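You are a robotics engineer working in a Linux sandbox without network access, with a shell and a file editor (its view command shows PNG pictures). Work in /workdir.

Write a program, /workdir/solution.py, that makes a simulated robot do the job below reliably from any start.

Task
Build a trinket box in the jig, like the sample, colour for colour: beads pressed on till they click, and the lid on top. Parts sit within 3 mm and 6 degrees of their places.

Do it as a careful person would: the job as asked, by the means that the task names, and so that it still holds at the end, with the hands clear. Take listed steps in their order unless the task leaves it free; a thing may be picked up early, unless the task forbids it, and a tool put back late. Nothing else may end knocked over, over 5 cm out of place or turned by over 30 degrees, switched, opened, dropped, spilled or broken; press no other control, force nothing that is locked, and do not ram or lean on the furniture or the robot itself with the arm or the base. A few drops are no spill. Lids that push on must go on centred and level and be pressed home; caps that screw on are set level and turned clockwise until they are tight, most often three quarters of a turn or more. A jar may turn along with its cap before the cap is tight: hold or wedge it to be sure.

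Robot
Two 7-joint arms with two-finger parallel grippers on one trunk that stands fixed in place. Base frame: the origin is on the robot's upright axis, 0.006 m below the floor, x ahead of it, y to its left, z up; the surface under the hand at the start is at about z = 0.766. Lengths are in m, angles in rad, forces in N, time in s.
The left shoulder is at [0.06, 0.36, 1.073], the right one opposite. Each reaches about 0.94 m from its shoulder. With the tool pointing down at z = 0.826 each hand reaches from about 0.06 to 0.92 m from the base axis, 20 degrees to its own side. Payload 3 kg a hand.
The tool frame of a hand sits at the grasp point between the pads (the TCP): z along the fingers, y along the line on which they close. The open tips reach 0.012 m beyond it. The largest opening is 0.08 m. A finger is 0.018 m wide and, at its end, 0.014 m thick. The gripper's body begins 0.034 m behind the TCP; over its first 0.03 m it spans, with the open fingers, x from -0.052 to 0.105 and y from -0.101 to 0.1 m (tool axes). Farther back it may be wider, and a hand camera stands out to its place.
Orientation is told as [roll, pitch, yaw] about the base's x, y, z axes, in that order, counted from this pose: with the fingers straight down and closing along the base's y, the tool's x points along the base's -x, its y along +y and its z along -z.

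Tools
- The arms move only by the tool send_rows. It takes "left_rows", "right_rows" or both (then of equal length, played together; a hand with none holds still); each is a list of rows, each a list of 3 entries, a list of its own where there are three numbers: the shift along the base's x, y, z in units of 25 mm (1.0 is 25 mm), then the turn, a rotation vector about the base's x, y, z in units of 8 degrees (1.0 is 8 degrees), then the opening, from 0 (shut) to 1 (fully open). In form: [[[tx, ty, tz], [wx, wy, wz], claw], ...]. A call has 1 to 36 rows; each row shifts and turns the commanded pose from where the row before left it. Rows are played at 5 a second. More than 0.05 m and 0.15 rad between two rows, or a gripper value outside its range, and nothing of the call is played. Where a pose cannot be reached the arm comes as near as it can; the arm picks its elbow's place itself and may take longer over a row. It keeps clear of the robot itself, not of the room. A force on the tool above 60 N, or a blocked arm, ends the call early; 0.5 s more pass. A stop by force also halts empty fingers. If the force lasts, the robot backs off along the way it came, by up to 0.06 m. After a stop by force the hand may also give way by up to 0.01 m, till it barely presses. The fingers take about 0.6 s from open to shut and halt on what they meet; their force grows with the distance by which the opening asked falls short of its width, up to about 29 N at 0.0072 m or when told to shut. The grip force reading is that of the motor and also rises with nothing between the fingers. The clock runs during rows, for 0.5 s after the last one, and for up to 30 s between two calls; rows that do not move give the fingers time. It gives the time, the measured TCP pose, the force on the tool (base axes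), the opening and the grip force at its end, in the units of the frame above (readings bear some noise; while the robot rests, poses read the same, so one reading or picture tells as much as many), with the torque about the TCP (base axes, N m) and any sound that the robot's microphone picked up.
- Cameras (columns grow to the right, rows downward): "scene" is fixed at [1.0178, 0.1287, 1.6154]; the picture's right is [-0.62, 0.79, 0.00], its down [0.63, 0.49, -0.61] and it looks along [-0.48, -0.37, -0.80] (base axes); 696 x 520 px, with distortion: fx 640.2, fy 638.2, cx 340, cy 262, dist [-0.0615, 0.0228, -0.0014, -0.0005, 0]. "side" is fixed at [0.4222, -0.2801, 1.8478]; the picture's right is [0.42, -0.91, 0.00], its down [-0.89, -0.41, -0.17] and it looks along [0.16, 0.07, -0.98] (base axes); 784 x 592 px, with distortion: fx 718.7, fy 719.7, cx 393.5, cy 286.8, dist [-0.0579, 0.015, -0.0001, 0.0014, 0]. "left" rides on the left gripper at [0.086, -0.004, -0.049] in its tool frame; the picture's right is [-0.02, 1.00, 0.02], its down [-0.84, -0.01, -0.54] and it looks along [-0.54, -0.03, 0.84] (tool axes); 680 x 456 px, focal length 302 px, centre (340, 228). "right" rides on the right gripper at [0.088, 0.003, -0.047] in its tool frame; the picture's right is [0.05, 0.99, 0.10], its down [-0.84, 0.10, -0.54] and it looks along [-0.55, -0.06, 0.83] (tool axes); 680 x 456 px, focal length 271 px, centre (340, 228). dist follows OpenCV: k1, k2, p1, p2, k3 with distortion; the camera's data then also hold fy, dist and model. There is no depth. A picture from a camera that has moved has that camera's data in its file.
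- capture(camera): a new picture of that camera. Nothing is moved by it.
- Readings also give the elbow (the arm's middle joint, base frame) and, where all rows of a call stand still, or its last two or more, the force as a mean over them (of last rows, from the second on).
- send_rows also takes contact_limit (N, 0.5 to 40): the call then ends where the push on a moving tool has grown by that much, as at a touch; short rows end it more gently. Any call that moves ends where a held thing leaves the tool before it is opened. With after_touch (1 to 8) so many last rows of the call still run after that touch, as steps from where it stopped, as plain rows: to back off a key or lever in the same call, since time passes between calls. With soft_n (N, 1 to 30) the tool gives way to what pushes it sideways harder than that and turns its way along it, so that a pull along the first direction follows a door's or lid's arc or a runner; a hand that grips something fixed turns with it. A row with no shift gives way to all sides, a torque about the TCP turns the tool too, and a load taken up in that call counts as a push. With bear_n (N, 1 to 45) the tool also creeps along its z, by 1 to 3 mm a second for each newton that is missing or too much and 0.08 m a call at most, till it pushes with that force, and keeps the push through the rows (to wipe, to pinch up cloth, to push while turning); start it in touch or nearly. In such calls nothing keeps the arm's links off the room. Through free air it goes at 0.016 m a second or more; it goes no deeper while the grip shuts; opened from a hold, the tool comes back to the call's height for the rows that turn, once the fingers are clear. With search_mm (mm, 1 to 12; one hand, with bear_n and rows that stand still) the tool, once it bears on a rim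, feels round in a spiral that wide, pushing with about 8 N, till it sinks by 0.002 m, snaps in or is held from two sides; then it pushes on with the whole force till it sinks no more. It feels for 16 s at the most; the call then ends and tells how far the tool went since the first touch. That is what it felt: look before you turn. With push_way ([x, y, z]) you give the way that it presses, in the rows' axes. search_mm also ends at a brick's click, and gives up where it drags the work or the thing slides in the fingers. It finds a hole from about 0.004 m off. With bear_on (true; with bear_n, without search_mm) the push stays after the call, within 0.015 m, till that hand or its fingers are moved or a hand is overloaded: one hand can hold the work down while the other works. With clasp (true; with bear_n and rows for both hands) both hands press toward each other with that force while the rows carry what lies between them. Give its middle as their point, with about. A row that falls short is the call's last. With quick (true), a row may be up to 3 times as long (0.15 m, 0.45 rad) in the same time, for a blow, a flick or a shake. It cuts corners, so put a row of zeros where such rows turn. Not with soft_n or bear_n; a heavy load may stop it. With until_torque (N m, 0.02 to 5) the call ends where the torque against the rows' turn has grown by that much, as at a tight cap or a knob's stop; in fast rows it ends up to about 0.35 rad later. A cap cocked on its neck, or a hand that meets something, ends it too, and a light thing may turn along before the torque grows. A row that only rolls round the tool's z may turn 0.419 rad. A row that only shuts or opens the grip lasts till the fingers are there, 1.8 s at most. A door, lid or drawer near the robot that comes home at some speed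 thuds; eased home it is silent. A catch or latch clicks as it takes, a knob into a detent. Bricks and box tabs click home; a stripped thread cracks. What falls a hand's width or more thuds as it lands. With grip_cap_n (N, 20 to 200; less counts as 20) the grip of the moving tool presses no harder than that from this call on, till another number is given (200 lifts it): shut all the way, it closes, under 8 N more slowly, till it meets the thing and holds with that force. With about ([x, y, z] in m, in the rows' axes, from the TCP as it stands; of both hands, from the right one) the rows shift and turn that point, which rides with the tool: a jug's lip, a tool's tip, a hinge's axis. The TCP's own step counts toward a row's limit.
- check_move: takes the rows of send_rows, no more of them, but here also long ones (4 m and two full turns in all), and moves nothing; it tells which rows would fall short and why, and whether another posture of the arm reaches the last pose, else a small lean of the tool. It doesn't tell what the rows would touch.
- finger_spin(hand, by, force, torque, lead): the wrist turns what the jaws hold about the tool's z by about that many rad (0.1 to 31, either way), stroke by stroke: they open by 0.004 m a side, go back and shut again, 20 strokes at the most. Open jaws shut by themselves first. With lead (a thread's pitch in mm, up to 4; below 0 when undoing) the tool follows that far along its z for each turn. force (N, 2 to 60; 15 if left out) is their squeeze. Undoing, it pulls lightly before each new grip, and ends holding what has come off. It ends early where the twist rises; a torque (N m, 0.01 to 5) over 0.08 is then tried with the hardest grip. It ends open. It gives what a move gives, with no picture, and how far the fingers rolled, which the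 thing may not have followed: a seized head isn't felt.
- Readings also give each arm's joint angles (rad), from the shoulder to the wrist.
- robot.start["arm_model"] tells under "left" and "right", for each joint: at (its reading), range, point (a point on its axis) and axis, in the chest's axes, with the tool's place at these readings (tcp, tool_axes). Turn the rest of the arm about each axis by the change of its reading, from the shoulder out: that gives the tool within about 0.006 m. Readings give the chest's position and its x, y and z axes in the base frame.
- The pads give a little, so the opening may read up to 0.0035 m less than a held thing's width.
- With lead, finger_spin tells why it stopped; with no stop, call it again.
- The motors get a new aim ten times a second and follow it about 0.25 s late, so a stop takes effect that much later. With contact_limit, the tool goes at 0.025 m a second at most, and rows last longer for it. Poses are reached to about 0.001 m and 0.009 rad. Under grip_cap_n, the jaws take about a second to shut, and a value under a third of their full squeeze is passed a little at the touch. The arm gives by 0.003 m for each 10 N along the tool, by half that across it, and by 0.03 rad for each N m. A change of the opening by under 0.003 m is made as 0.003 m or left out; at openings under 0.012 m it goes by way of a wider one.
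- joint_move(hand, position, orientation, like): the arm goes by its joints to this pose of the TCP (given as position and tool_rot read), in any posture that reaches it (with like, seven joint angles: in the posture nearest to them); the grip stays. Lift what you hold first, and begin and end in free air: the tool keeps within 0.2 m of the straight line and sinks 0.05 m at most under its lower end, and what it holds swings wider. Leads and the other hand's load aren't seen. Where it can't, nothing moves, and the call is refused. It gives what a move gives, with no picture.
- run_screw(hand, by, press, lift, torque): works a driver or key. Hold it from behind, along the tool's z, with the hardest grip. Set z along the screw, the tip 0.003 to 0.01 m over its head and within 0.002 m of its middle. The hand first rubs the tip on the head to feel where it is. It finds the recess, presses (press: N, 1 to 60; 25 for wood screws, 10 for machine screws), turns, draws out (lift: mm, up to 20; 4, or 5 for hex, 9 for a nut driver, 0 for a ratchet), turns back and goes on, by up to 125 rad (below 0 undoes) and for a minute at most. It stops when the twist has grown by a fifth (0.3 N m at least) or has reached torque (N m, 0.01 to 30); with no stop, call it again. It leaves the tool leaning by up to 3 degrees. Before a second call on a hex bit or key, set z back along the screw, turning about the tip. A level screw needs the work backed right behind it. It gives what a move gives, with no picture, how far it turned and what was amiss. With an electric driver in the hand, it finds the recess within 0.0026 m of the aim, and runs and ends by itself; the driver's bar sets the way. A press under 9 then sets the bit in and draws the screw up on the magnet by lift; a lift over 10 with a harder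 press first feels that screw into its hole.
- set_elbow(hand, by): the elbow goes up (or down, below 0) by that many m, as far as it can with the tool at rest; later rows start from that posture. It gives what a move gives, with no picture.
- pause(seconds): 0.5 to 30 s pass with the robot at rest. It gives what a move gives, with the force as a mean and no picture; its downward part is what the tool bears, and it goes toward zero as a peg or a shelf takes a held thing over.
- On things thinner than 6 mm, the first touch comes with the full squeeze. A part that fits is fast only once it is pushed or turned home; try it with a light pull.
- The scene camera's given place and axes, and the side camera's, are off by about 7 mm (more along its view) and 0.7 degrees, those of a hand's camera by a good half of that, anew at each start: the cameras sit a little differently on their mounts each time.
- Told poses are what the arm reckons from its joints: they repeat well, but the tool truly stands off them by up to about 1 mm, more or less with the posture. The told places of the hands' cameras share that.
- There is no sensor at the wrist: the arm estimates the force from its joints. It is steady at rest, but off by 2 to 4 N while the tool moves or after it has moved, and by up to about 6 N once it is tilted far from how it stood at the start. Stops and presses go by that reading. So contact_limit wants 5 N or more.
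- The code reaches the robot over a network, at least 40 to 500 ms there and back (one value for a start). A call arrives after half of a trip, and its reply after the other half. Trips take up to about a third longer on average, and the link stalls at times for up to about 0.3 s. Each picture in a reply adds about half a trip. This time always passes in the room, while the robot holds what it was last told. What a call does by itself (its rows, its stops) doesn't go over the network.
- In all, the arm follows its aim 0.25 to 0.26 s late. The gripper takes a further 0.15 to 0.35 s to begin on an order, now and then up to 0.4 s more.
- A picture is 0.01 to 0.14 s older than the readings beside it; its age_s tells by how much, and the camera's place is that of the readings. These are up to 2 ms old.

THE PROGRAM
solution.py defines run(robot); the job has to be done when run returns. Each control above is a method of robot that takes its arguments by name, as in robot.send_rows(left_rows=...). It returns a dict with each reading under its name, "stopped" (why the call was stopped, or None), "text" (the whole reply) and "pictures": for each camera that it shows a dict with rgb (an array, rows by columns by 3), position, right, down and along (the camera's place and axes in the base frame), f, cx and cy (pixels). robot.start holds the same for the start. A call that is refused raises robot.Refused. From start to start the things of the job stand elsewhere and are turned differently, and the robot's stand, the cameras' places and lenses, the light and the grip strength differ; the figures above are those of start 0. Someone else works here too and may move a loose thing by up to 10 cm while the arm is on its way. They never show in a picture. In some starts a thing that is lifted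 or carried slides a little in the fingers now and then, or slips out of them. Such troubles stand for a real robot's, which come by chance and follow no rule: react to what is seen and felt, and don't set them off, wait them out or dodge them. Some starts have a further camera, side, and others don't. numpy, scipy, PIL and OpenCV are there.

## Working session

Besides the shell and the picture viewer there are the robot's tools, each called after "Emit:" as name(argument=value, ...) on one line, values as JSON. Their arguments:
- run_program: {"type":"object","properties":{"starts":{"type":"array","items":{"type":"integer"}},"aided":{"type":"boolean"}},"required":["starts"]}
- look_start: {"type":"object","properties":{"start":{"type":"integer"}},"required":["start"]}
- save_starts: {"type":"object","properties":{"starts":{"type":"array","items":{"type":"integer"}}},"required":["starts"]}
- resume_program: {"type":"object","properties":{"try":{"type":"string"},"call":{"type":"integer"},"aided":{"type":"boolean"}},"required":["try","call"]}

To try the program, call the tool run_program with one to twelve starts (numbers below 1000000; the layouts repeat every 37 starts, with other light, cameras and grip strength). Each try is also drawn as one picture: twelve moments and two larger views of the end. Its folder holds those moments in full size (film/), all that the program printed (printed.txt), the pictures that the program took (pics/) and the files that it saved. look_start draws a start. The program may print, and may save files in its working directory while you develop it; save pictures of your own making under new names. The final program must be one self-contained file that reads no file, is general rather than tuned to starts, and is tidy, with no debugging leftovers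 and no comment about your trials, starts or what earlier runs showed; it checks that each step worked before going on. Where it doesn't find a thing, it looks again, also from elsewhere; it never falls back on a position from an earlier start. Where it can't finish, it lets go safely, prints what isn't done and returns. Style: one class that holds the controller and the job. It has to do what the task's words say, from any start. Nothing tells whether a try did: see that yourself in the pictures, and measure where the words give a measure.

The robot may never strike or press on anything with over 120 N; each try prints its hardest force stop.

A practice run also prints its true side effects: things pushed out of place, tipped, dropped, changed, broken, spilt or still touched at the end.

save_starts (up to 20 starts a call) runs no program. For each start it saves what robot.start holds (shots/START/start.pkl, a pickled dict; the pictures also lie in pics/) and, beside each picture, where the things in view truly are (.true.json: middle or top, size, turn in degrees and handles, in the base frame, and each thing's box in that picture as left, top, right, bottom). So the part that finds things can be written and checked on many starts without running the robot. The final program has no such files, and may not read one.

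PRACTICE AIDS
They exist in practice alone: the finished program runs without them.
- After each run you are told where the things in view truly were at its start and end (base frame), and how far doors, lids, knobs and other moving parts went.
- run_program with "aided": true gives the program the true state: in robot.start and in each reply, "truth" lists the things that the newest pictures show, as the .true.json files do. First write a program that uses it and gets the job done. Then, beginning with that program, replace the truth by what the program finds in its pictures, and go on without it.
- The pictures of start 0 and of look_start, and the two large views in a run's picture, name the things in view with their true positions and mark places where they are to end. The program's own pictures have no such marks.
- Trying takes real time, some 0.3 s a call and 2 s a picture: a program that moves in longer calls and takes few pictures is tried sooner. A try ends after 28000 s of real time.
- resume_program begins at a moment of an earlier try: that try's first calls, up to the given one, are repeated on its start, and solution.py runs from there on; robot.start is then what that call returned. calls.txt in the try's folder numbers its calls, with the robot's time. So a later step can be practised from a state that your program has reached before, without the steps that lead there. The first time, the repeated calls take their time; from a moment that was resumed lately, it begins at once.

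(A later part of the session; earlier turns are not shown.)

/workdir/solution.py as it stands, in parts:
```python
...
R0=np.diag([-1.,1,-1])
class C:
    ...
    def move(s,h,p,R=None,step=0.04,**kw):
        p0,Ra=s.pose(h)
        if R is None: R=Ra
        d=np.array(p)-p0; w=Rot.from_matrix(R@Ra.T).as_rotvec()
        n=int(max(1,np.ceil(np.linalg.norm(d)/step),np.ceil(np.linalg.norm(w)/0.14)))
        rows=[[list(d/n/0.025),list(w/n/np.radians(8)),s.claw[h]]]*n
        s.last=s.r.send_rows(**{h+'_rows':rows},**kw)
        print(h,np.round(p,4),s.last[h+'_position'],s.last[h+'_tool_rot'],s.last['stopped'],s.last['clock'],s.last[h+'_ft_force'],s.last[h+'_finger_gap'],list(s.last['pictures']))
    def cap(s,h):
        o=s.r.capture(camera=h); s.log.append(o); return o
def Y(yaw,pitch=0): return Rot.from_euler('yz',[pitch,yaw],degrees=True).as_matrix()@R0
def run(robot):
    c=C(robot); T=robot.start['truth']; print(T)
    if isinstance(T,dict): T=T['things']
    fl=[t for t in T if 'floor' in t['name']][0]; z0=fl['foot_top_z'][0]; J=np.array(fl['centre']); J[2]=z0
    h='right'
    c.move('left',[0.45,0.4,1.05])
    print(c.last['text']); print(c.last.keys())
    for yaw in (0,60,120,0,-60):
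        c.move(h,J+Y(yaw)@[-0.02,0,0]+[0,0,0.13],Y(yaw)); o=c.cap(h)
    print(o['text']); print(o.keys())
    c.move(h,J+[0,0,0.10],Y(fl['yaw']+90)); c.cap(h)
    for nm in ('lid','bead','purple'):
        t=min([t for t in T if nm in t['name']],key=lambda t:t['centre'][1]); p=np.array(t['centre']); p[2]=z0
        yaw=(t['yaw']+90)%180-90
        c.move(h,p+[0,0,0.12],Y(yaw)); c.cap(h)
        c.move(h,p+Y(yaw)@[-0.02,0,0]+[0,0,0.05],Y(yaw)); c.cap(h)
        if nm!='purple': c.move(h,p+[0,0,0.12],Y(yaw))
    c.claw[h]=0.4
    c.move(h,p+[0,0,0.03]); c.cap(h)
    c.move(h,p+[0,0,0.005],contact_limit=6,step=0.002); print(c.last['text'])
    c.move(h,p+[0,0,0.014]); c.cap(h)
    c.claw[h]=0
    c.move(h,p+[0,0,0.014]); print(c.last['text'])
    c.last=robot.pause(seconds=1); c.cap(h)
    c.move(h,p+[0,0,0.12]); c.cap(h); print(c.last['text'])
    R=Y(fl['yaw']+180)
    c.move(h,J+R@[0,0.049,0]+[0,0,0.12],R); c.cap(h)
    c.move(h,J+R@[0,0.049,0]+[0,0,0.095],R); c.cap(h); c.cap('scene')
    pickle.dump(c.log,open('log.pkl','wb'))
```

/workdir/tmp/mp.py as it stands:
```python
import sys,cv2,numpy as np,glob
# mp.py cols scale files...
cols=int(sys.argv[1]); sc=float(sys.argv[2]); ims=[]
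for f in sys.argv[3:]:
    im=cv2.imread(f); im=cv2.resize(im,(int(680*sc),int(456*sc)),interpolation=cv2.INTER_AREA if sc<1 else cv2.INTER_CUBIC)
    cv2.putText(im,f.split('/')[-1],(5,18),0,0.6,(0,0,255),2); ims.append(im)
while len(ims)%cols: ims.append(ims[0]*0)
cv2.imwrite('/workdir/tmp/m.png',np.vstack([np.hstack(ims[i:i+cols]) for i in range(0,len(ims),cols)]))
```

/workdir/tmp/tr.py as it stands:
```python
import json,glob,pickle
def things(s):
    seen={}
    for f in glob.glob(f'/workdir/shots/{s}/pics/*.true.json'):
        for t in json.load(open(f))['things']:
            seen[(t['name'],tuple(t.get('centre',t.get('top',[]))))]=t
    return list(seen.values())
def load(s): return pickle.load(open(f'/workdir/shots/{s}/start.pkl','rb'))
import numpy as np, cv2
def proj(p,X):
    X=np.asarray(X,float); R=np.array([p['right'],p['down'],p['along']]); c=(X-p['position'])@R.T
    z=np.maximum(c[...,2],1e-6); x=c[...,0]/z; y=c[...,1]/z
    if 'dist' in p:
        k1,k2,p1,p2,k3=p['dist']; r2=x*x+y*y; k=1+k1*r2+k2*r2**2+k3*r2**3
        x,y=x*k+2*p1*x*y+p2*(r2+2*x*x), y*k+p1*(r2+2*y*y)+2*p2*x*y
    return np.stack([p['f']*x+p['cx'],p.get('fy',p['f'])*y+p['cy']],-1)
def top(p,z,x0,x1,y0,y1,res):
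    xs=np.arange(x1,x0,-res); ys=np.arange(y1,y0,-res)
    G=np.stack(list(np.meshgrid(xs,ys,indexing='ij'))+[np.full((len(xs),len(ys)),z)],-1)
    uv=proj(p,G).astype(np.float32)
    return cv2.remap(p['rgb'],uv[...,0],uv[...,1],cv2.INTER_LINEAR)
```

View /workdir/tmp/m.png

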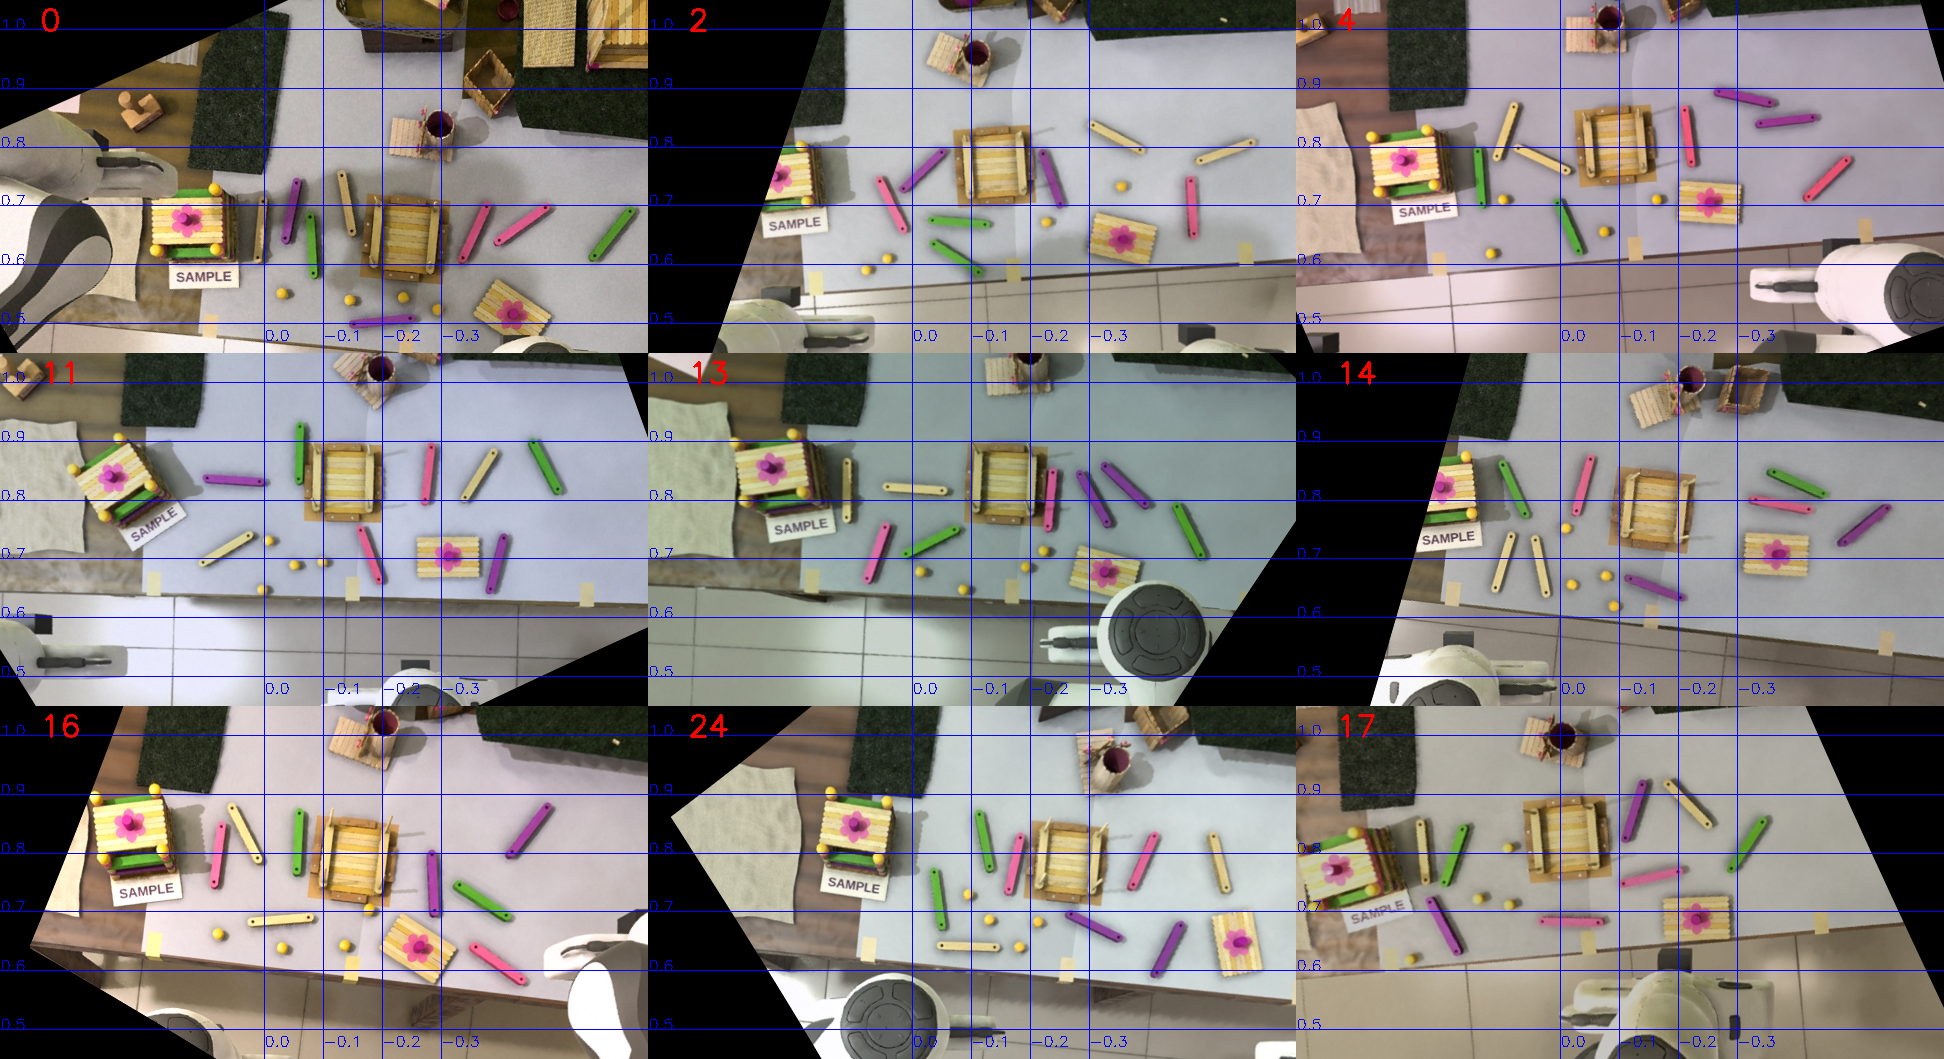

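```bash
cd /workdir/tmp; cat >> tr.py <<'E'
JIG={0:(0.64,-0.24,-4),2:(0.77,-0.138,3),4:(0.803,-0.095,4),11:(0.83,-0.135,-1),13:(0.825,-0.16,-2),14:(0.783,-0.155,-7),16:(0.79,-0.15,-7),24:(0.783,-0.265,-5)}
def jig(s):
    if s in JIG: return JIG[s]
    t=[t for t in things(s) if 'floor' in t['name']][0]; return (t['centre'][0],t['centre'][1],t['yaw']+90)
E
python3 - <<'E'
from tr import *
from scipy.spatial.transform import Rotation as Rot
d=load(0)['arm_model']['right']; P=np.array(d['point']); print(np.linalg.norm(P[3]-P[0]),np.linalg.norm(P[4]-P[3]),P[4]-d['tcp'])
def wr(p,z,side):
    S=np.array([0.06,0.36*side,1.073]); d=p-0.207*z-S; a=d@z; r=np.linalg.norm(d-a*z); return np.hypot(r-0.088,a)
for s in range(25):
    x,y,a=jig(s); z0=things(s)[0]['foot_top_z'][0]; Rj=Rot.from_euler('z',a,degrees=True).as_matrix(); J=np.array([x,y,z0+0.03])
    out=[]
    for side in (-1,1):
      o=[]
      for roll in (0,5,10,15,20,30):
        best=min((wr(J+Rj@[0.048,off,0],Rj@Rot.from_euler('xy',[p,-roll],degrees=True).as_matrix()@[0,0,-1],side),p) for p in range(-45,46,5) for off in (-0.025,0,0.025))
        o.append('%.3f(%d)'%best)
      out.append(' '.join(o))
    # far bead
    tb=max(min([t for t in range(0,60) for side in (-1,1) for p in [J+Rj@[0.048,sy,0.05]] for u in [(p-[0.06,0.36*side,0])[:2]] if wr(p,np.r_[np.sin(np.radians(t))*u/np.linalg.norm(u),-np.cos(np.radians(t))],side)<0.712]) for sy in (-.048,.048))
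    print(s,(x,y,a),'R',out[0],'| L',out[1][:22],'bead tilt',tb)
E
```

```text
0.32658995697969645 0.392736616576555 [-0.0878  0.0052  0.207 ]
0 (0.64, -0.24, -4) R 0.540(25) 0.526(20) 0.512(20) 0.500(20) 0.489(15) 0.473(15) | L 0.707(-45) 0.699(-45)  bead tilt 0
1 (0.708, -0.196, -6.0) R 0.606(35) 0.594(30) 0.582(25) 0.571(25) 0.561(20) 0.546(20) | L 0.747(-45) 0.738(-45)  bead tilt 0
2 (0.77, -0.138, 3) R 0.690(30) 0.676(25) 0.662(20) 0.650(20) 0.638(15) 0.620(15) | L 0.748(-45) 0.740(-45)  bead tilt 1
3 (0.8, -0.189, -6.0) R 0.696(40) 0.683(30) 0.671(30) 0.659(25) 0.649(25) 0.633(20) | L 0.821(-45) 0.812(-45)  bead tilt 7
4 (0.803, -0.095, 4) R 0.732(35) 0.718(30) 0.705(25) 0.693(20) 0.682(20) 0.664(15) | L 0.760(-45) 0.751(-45)  bead tilt 16
5 (0.679, -0.148, 5.0) R 0.604(25) 0.590(20) 0.576(20) 0.563(15) 0.552(15) 0.535(15) | L 0.670(-45) 0.663(-45)  bead tilt 0
6 (0.777, -0.099, 4.0) R 0.706(35) 0.692(30) 0.679(25) 0.667(20) 0.655(20) 0.638(15) | L 0.737(-45) 0.728(-45)  bead tilt 7
7 (0.694, -0.195, 3.0) R 0.610(20) 0.595(15) 0.581(15) 0.568(15) 0.557(10) 0.540(10) | L 0.712(-45) 0.705(-45)  bead tilt 0
8 (0.665, -0.057, 1.0) R 0.600(45) 0.589(40) 0.578(35) 0.568(30) 0.560(30) 0.547(25) | L 0.629(-45) 0.620(-45)  bead tilt 0
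9 (0.779, -0.179, -1.0) R 0.686(30) 0.672(25) 0.658(25) 0.646(20) 0.634(20) 0.617(15) | L 0.784(-45) 0.775(-45)  bead tilt 1
10 (0.682, -0.155, 6.0) R 0.609(20) 0.594(20) 0.580(15) 0.567(15) 0.556(15) 0.539(10) | L 0.675(-45) 0.668(-45)  bead tilt 0
11 (0.83, -0.135, -1) R 0.741(35) 0.728(30) 0.715(25) 0.703(25) 0.692(20) 0.675(20) | L 0.812(-45) 0.802(-45)  bead tilt 21
12 (0.744, -0.315, -7.0) R 0.640(20) 0.624(15) 0.610(15) 0.596(15) 0.584(10) 0.566(10) | L 0.840(-45) 0.832(-45)  bead tilt 0
13 (0.825, -0.16, -2) R 0.730(35) 0.716(30) 0.703(25) 0.691(25) 0.680(20) 0.662(20) | L 0.818(-45) 0.809(-45)  bead tilt 16
14 (0.783, -0.155, -7) R 0.677(45) 0.666(40) 0.655(35) 0.644(30) 0.635(25) 0.620(25) | L 0.793(-45) 0.783(-45)  bead tilt 5
15 (0.722, -0.081, 6.0) R 0.660(35) 0.647(30) 0.633(25) 0.621(20) 0.610(20) 0.594(15) | L 0.675(-45) 0.667(-45)  bead tilt 0
16 (0.79, -0.15, -7) R 0.683(45) 0.672(40) 0.661(35) 0.651(30) 0.641(30) 0.626(25) | L 0.796(-45) 0.786(-45)  bead tilt 7
17 (0.829, -0.007, 5.0) R 0.777(45) 0.765(35) 0.754(30) 0.742(30) 0.732(25) 0.715(20) | L 0.754(-45) 0.744(-45)  bead tilt 27
18 (0.659, -0.15, -1.0) R 0.574(35) 0.561(30) 0.549(25) 0.538(25) 0.528(20) 0.514(20) | L 0.670(-45) 0.663(-45)  bead tilt 0
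19 (0.789, -0.212, -3.0) R 0.691(30) 0.677(25) 0.664(20) 0.651(20) 0.640(15) 0.622(15) | L 0.815(-45) 0.806(-45)  bead tilt 2
20 (0.766, -0.082, 1.0) R 0.690(40) 0.678(35) 0.666(30) 0.655(25) 0.644(25) 0.628(20) | L 0.727(-45) 0.718(-45)  bead tilt 7
21 (0.664, -0.229, -4.0) R 0.565(30) 0.551(25) 0.537(20) 0.525(20) 0.515(15) 0.499(15) | L 0.721(-45) 0.713(-45)  bead tilt 0
22 (0.719, -0.165, -1.0) R 0.628(35) 0.614(30) 0.601(25) 0.590(20) 0.579(20) 0.562(15) | L 0.725(-45) 0.717(-45)  bead tilt 0
23 (0.714, -0.186, 4.0) R 0.632(20) 0.616(15) 0.602(15) 0.589(15) 0.577(10) 0.559(10) | L 0.720(-45) 0.713(-45)  bead tilt 0
24 (0.783, -0.265, -5) R 0.680(25) 0.665(20) 0.651(20) 0.638(15) 0.626(15) 0.608(10) | L 0.840(-45) 0.831(-45)  bead tilt 0
```

```bash
cd /workdir; python3 - <<'E'
s=open('solution.py').read()
open('tmp/base.py','w').write(s[:s.index('def run(')])
E
cat tmp/base.py > solution.py; cat >> solution.py <<'E'
def run(robot):
    c=C(robot)
    # left camera looks toward -y
    RL=Rot.from_euler('yz',[-50,-90],degrees=True).as_matrix()@R0
    c.move('right',[0.5,-0.25,1.05],Y(0))
    c.move('left',[0.5,0.06,1.13],RL)
    for yaw,claw in ((0,0.17),(90,0.17),(90,1),(180,0.17)):
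        c.claw['right']=claw
        c.move('right',[0.5,-0.13,1.05],Y(yaw)); c.last=robot.pause(seconds=1); o=c.cap('left'); o['state']=c.last
        o=c.cap('right'); o['state']=c.last
    c.move('right',[0.5,-0.13,1.20],Y(180)); o=c.cap('left'); o['state']=c.last
    c.move('left',[0.45,0.4,1.1],Y(0))
    c.move('right',[0.6,-0.36,0.95],Y(90))
    for x in (0.8,0.84,0.85,0.855,0.86,0.864,0.868,0.88,0.85,0.8):
        c.move('right',[x,-0.36,0.87],Y(90)); print(c.last['right_joint angles'])
    print(robot.check_move(right_rows=[[[4,0,0],[0,0,0],1]]))
    for i in range(6):
        c.last=robot.send_rows(right_rows=[[[0.0,0.012 if i<3 else -0.012,0],[0,0,0],0.17]]); print(c.last['right_position'],c.last['right_tool_rot'],c.last['clock'])
    for i in range(3):
        c.last=robot.send_rows(right_rows=[[[0.0,0,0],[0,0,0],0.17]]); print(c.last['right_position'],c.last['right_tool_rot'],c.last['clock'])
    for d in ([-2,0,0],[2,0,0],[0,2,0],[0,-2,0],[0,0,2],[0,0,-2]):
        c.last=robot.send_rows(right_rows=[[list(np.array(d)/2),[0,0,0],0.17]]*2); print(d,c.last['right_position'],c.last['right_tool_rot'],c.last['clock'])
        for i in range(2):
            c.last=robot.pause(seconds=0.5); print('   ',c.last['right_position'],c.last['right_tool_rot'],c.last['clock'])
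    pickle.dump(c.log,open('log.pkl','wb'))
E
```

```text
(no output)
```

Emit:
run_program(starts=[54], aided=true)

```text
start 54: the program ran to its end; ended at 72 s after 60 calls; force stops 0; side effects: none; picture: runs/005_start54/film.png
truly, at the start (base frame, m): purple drilled bar middle [0.679, 0.201, 0.766], turned -152.0 degrees; purple drilled bar middle [0.876, -0.122, 0.766], turned -17.0 degrees; plain drilled bar middle [0.888, -0.213, 0.766], turned 45.0 degrees; plain drilled bar middle [0.805, 0.236, 0.766], turned 6.0 degrees; green drilled bar middle [0.799, 0.185, 0.766], turned -19.0 degrees; green drilled bar middle [0.819, -0.313, 0.766], turned 147.0 degrees; pink drilled bar middle [0.688, -0.015, 0.766], turned -91.0 degrees; pink drilled bar middle [0.763, -0.151, 0.766], turned 103.0 degrees; knobbed stick lid middle [0.694, -0.229, 0.775], turned -88.0 degrees; corner bead middle [0.716, 0.088, 0.768], turned 130.0 degrees; corner bead middle [0.726, 0.142, 0.768], turned -122.0 degrees; corner bead middle [0.622, 0.256, 0.768], turned -100.0 degrees; corner bead middle [0.812, 0.091, 0.768], turned 56.0 degrees; sample trinket box middle [0.758, 0.334, 0.807], turned -73.0 degrees; dowelled stick floor middle [0.829, -0.007, 0.797], turned -85.0 degrees; cotton rag middle [0.748, 0.576, 0.761], its own corners [[0.579, 0.68, 0.761], [0.637, 0.426, 0.762], [0.897, 0.479, 0.761], [0.84, 0.732, 0.762]], 100% lying open
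truly, at the end (base frame, m): purple drilled bar middle [0.679, 0.201, 0.766], turned -152.0 degrees; purple drilled bar middle [0.876, -0.122, 0.766], turned -17.0 degrees; plain drilled bar middle [0.888, -0.213, 0.766], turned 45.0 degrees; plain drilled bar middle [0.805, 0.236, 0.766], turned 6.0 degrees; green drilled bar middle [0.799, 0.185, 0.766], turned -19.0 degrees; green drilled bar middle [0.819, -0.313, 0.766], turned 147.0 degrees; pink drilled bar middle [0.688, -0.015, 0.766], turned -91.0 degrees; pink drilled bar middle [0.763, -0.151, 0.766], turned 103.0 degrees; knobbed stick lid middle [0.694, -0.229, 0.775], turned -88.0 degrees; corner bead middle [0.716, 0.088, 0.768], turned 130.0 degrees; corner bead middle [0.726, 0.142, 0.768], turned -122.0 degrees; corner bead middle [0.622, 0.256, 0.768], turned -100.0 degrees; corner bead middle [0.812, 0.091, 0.768], turned 56.0 degrees; wood chip middle [1.063, -0.366, 0.838], turned -110.0 degrees; green turf mat middle [1.177, -0.322, 0.833], turned -85.0 degrees; dowelled stick floor middle [0.829, -0.007, 0.797], turned -85.0 degrees
.088, 0.768], 'size': [0.018, 0.018, 0.017], 'yaw': 130.0, 'tilt': 0, 'foot_top_z': [0.76, 0.777]}, {'name': 'corner bead', 'centre': [0.726, 0.142, 0.768], 'size': [0.018, 0.018, 0.017], 'yaw': -122.0, 'tilt': 0, 'foot_top_z': [0.76, 0.777]}, {'name': 'corner bead', 'centre': [0.622, 0.256, 0.768], 'size': [0.018, 0.018, 0.017], 'yaw': -100.0, 'tilt': 0, 'foot_top_z': [0.76, 0.777]}, {'name': 'corner bead', 'centre': [0.812, 0.091, 0.768], 'size': [0.018, 0.018, 0.017], 'yaw': 56.0, 'tilt': 0, 'foot_top_z': [0.76, 0.777]}, {'name': 'wood chip', 'centre': [1.063, -0.366, 0.838], 'size': [0.009, 0.004, 0.002], 'yaw': -110.0, 'tilt': 0, 'foot_top_z': [0.837, 0.839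]}, {'name': 'green turf mat', 'centre': [1.177, -0.322, 0.833], 'size': [0.387, 0.283, 0.007], 'yaw': -85.0, 'tilt': 0, 'foot_top_z': [0.83, 0.837]}, {'name': 'dowelled stick floor', 'centre': [0.829, -0.007, 0.797], 'size': [0.112, 0.112, 0.075], 'yaw': -85.0, 'tilt': 0, 'foot_top_z': [0.76, 0.835]}], 'pictures': {}}
[0.8002, -0.3604, 0.8705] [-0.002, 0.0, 1.573] 44.3
[0.8002, -0.3604, 0.8705] [-0.002, 0.0, 1.573] 45.1
[0.8002, -0.3604, 0.8705] [-0.002, 0.0, 1.573] 46.0
[0.8002, -0.3604, 0.8705] [-0.002, 0.0, 1.573] 46.9
[0.8002, -0.3604, 0.8705] [-0.002, 0.0, 1.573] 47.8
[0.8002, -0.3604, 0.8705] [-0.002, 0.0, 1.573] 48.6
[0.8002, -0.3604, 0.8705] [-0.002, 0.0, 1.573] 49.5
[0.8002, -0.3604, 0.8705] [-0.002, 0.0, 1.573] 50.4
[0.8002, -0.3604, 0.8705] [-0.002, 0.0, 1.573] 51.3
[-2, 0, 0] [0.7504, -0.3604, 0.8703] [-0.004, 0.0, 1.573] 52.4
    [0.7506, -0.3605, 0.8706] [-0.002, 0.0, 1.573] 53.5
    [0.7506, -0.3605, 0.8706] [-0.002, 0.0, 1.573] 54.7
[2, 0, 0] [0.8003, -0.3604, 0.871] [0.002, 0.0, 1.572] 55.8
    [0.8, -0.3604, 0.8705] [-0.002, 0.0, 1.573] 56.9
    [0.8, -0.3603, 0.8704] [-0.002, 0.0, 1.573] 58.1
[0, 2, 0] [0.8005, -0.3114, 0.8705] [-0.002, 0.002, 1.573] 59.2
    [0.8005, -0.3109, 0.8707] [-0.002, 0.0, 1.573] 60.3
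    [0.8005, -0.3109, 0.8706] [-0.002, 0.0, 1.573] 61.5
[0, -2, 0] [0.8005, -0.3603, 0.8714] [-0.002, -0.002, 1.574] 62.6
    [0.8004, -0.3607, 0.8711] [-0.002, 0.0, 1.572] 63.8
    [0.8004, -0.3607, 0.8712] [-0.002, 0.0, 1.572] 65.0
[0, 0, 2] [0.8001, -0.3608, 0.9203] [0.0, 0.0, 1.572] 66.1
    [0.8002, -0.3607, 0.9205] [-0.002, 0.0, 1.572] 67.2
    [0.8002, -0.3607, 0.9206] [-0.002, 0.0, 1.572] 68.4
[0, 0, -2] [0.8005, -0.3612, 0.8716] [-0.002, 0.0, 1.572] 69.5
    [0.8004, -0.3609, 0.8708] [-0.002, 0.0, 1.572] 70.6
    [0.8004, -0.3609, 0.8708] [-0.002, 0.0, 1.572] 71.8
```

```bash
cd /workdir/runs/005_start54; head -30 printed.txt | cut -c1-520; python3 /workdir/tmp/mp.py 2 1 $(ls pics/*left.png | tail -5) $(ls pics/*right.png | sed -n 2p)
```

```text
right [ 0.5  -0.25  1.05] [0.5011, -0.2498, 1.0503] [0.0, 0.0, 0.0] None 2.4 [-0.4, -0.8, -0.6] 0.08 []
left [0.5  0.06 1.13] [0.5002, 0.0602, 1.13] [0.002, -0.874, -1.576] None 5.6 [1.0, -0.7, -1.0] 0.08 []
right [ 0.5  -0.13  1.05] [0.4989, -0.1304, 1.0494] [-0.002, 0.0, 0.004] None 8.2 [0.3, -1.2, -0.8] 0.0138 []
right [ 0.5  -0.13  1.05] [0.4999, -0.1302, 1.0499] [0.0, 0.001, 1.57] None 13.4 [-0.4, -0.5, -0.3] 0.0138 []
right [ 0.5  -0.13  1.05] [0.4999, -0.1304, 1.0498] [0.002, 0.002, 1.575] None 17.0 [0.6, 0.0, 0.0] 0.08 []
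right [ 0.5  -0.13  1.05] [0.5003, -0.1305, 1.0499] [0.003, -0.004, 3.138] None 22.4 [0.6, 0.4, -0.6] 0.0138 []
right [ 0.5  -0.13  1.2 ] [0.5, -0.1296, 1.2001] [0.0, 0.0, 3.138] None 26.1 [0.9, -1.4, 0.4] 0.0138 []
left [0.45 0.4  1.1 ] [0.4489, 0.4004, 1.1006] [0.0, 0.0, -0.002] None 29.6 [1.3, 0.6, 1.7] 0.08 []
right [ 0.6  -0.36  0.95] [0.5999, -0.3602, 0.9507] [-0.002, -0.002, 1.569] None 32.7 [-0.9, 0.7, -0.7] 0.0138 []
right [ 0.8  -0.36  0.87] [0.7994, -0.3601, 0.8694] [0.003, 0.0, 1.574] None 34.5 [-1.3, -1.0, -0.8] 0.0138 []
[0.103, 0.836, -0.141, 1.34, 0.126, 0.977, -1.637]
right [ 0.84 -0.36  0.87] [0.8404, -0.3604, 0.8705] [-0.003, 0.005, 1.573] None 35.6 [-1.0, -1.2, -0.4] 0.0138 []
[0.077, 1.009, -0.133, 1.025, 0.12, 1.112, -1.62]
right [ 0.85 -0.36  0.87] [0.8504, -0.3593, 0.871] [0.002, 0.0, 1.572] None 36.5 [-0.9, 0.0, 0.9] 0.0138 []
[0.066, 1.077, -0.127, 0.897, 0.12, 1.175, -1.614]
right [ 0.855 -0.36   0.87 ] [0.8545, -0.3606, 0.8692] [0.002, 0.0, 1.572] None 37.4 [-0.5, 0.5, 1.2] 0.0138 []
[0.059, 1.11, -0.126, 0.841, 0.12, 1.199, -1.613]
right [ 0.86 -0.36  0.87] [0.8608, -0.3604, 0.8706] [-0.011, -0.002, 1.572] None 38.3 [-2.1, -0.1, 0.2] 0.0138 []
[0.054, 1.143, -0.122, 0.778, 0.12, 1.215, -1.611]
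right [ 0.864 -0.36   0.87 ] [0.8636, -0.3593, 0.8697] [0.002, 0.0, 1.564] None 39.2 [-0.3, -0.6, 1.2] 0.0138 []
[0.047, 1.206, -0.122, 0.661, 0.119, 1.279, -1.593]
right [ 0.868 -0.36   0.87 ] [0.8662, -0.3598, 0.8695] [0.002, 0.0, 1.572] None 40.2 [-0.5, -1.4, 0.4] 0.0138 []
[0.038, 1.264, -0.119, 0.555, 0.115, 1.328, -1.599]
right [ 0.88 -0.36  0.87] [0.8662, -0.3598, 0.8697] [0.002, 0.0, 1.572] None 41.2 [-0.4, -1.4, 0.5] 0.0138 []
[0.038, 1.264, -0.119, 0.555, 0.115, 1.328, -1.599]
right [ 0.85 -0.36  0.87] [0.8503, -0.3593, 0.8689] [0.003, 0.0, 1.572] None 42.1 [0.7, -0.9, -1.5] 0.0138 []
[0.028, 1.075, -0.054, 0.899, 0.051, 1.171, -1.59]
right [ 0.8  -0.36  0.87] [0.8006, -0.3601, 0.87] [-0.004, 0.0, 1.573] None 43.2 [0.5, 1.3, 0.2] 0.0138 []
[0.038, 0.827, -0.052, 1.347, 0.047, 0.965, -1.597]
{'stopped': None, 'text': 'right hand would fall short: row 1 (row 1: the arm is stretched; short by 0.032 m and 0.0 rad; no clear posture reaches the last pose from here; it does with the tool turned by [0.0, -0.524, 0.0] rad about the base axes)', 'right hand would fall short': 'row 1 (row 1: the arm is stretched; short by 0.032 m and 0.0 rad; no clear posture reaches the last pose from here; it does with the tool turned by [0.0, -0.524, 0.0] rad about the base axes)', 'truth': [{'name': 'purple drilled bar', 'ce
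```

View /workdir/tmp/m.png

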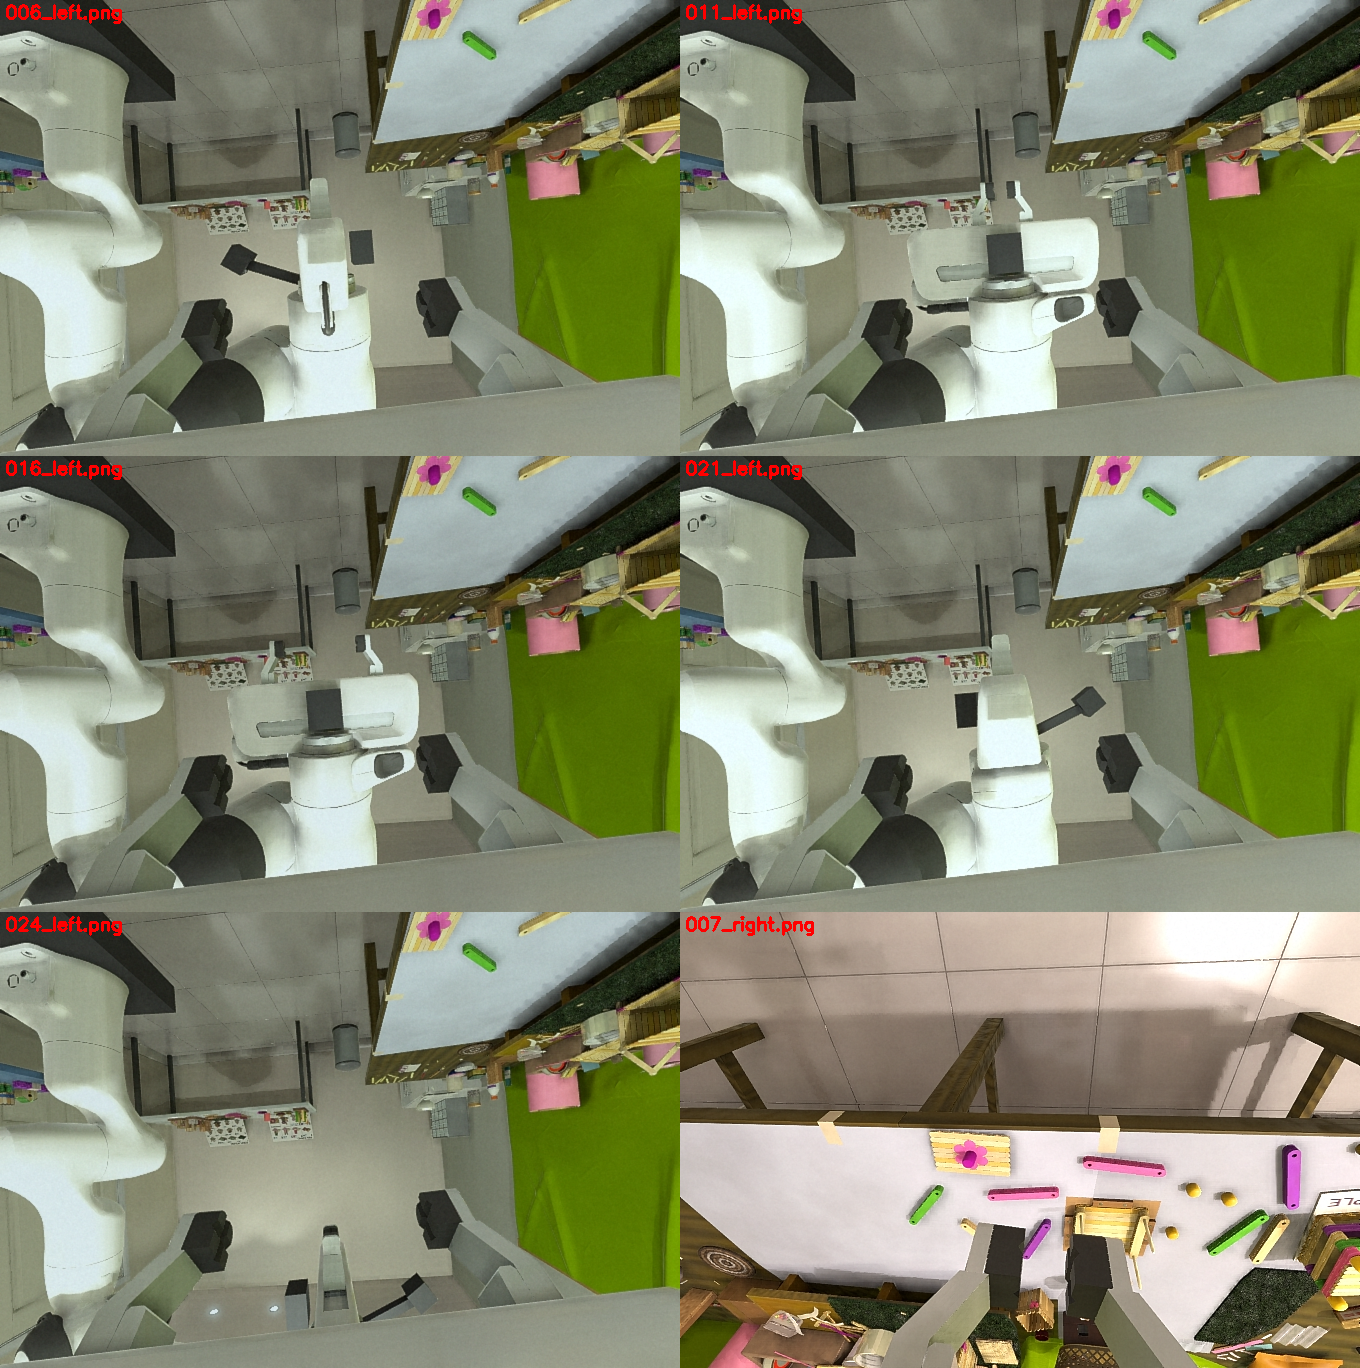

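```bash
cd /workdir/tmp; python3 - <<'E'
from tr import *
from scipy.spatial.transform import Rotation as Rot
R0=np.diag([-1.,1,-1])
L=pickle.load(open('../runs/005_start54/log.pkl','rb'))
ims=[]
for i,ax in ((0,0),(6,0),(2,1),(4,1)):
    o=L[i]; p=o['pictures']['left']; st=o['state']; P=np.array(st['right_position']); R=Rot.from_euler('xyz',st['right_tool_rot']).as_matrix()@R0
    print((p['position']-P)@R)
    res=0.0003; a=np.arange(-0.125,0.125,res); z=np.arange(-0.14,0.02,res); A,Z=np.meshgrid(a,z)
    G=P+A[...,None]*R[:,ax]+Z[...,None]*R[:,2]; uv=proj(p,G).astype(np.float32)
    im=cv2.remap(p['rgb'],uv[...,0],uv[...,1],cv2.INTER_CUBIC)[:,:,::-1].copy()
    for v in np.arange(-0.12,0.121,0.02):
        cv2.putText(im,'%d'%round(v*1000),(int((v+0.125)/res)-10,12),0,0.4,(0,0,255),1)
    for w in np.arange(-0.12,0.021,0.02): cv2.putText(im,'%d'%round(w*1000),(0,int((w+0.14)/res)+4),0,0.4,(0,0,255),1)
    for v in np.arange(-0.12,0.121,0.01):
        for w in np.arange(-0.13,0.021,0.01): cv2.circle(im,(int((v+0.125)/res),int((w+0.14)/res)),1,(0,0,255),-1)
    ims.append(im)
cv2.imwrite('m.png',np.vstack([np.hstack(ims[:2]),np.hstack(ims[2:])]))
a=cv2.imread('../runs/004_start5/pics/048_right.png')[60:230,20:240]; b=cv2.imread('../runs/004_start5/pics/026_right.png')[170:340,460:680]
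c=cv2.imread('../runs/004_start5/pics/037_right.png')[260:430,340:560]; d=cv2.imread('../runs/004_start5/pics/031_right.png')[170:340,80:300]
cv2.imwrite('m2.png',cv2.resize(np.vstack([np.hstack([a,b]),np.hstack([c,d])]),None,fx=3.5,fy=3.5,interpolation=cv2.INTER_CUBIC))
E
```

```text
[-0.00575756  0.28928951 -0.04517867]
[ 0.00188349 -0.28937564 -0.04497621]
[-0.28932496 -0.00221191 -0.04477874]
[-0.28929333 -0.00472694 -0.04478822]
```

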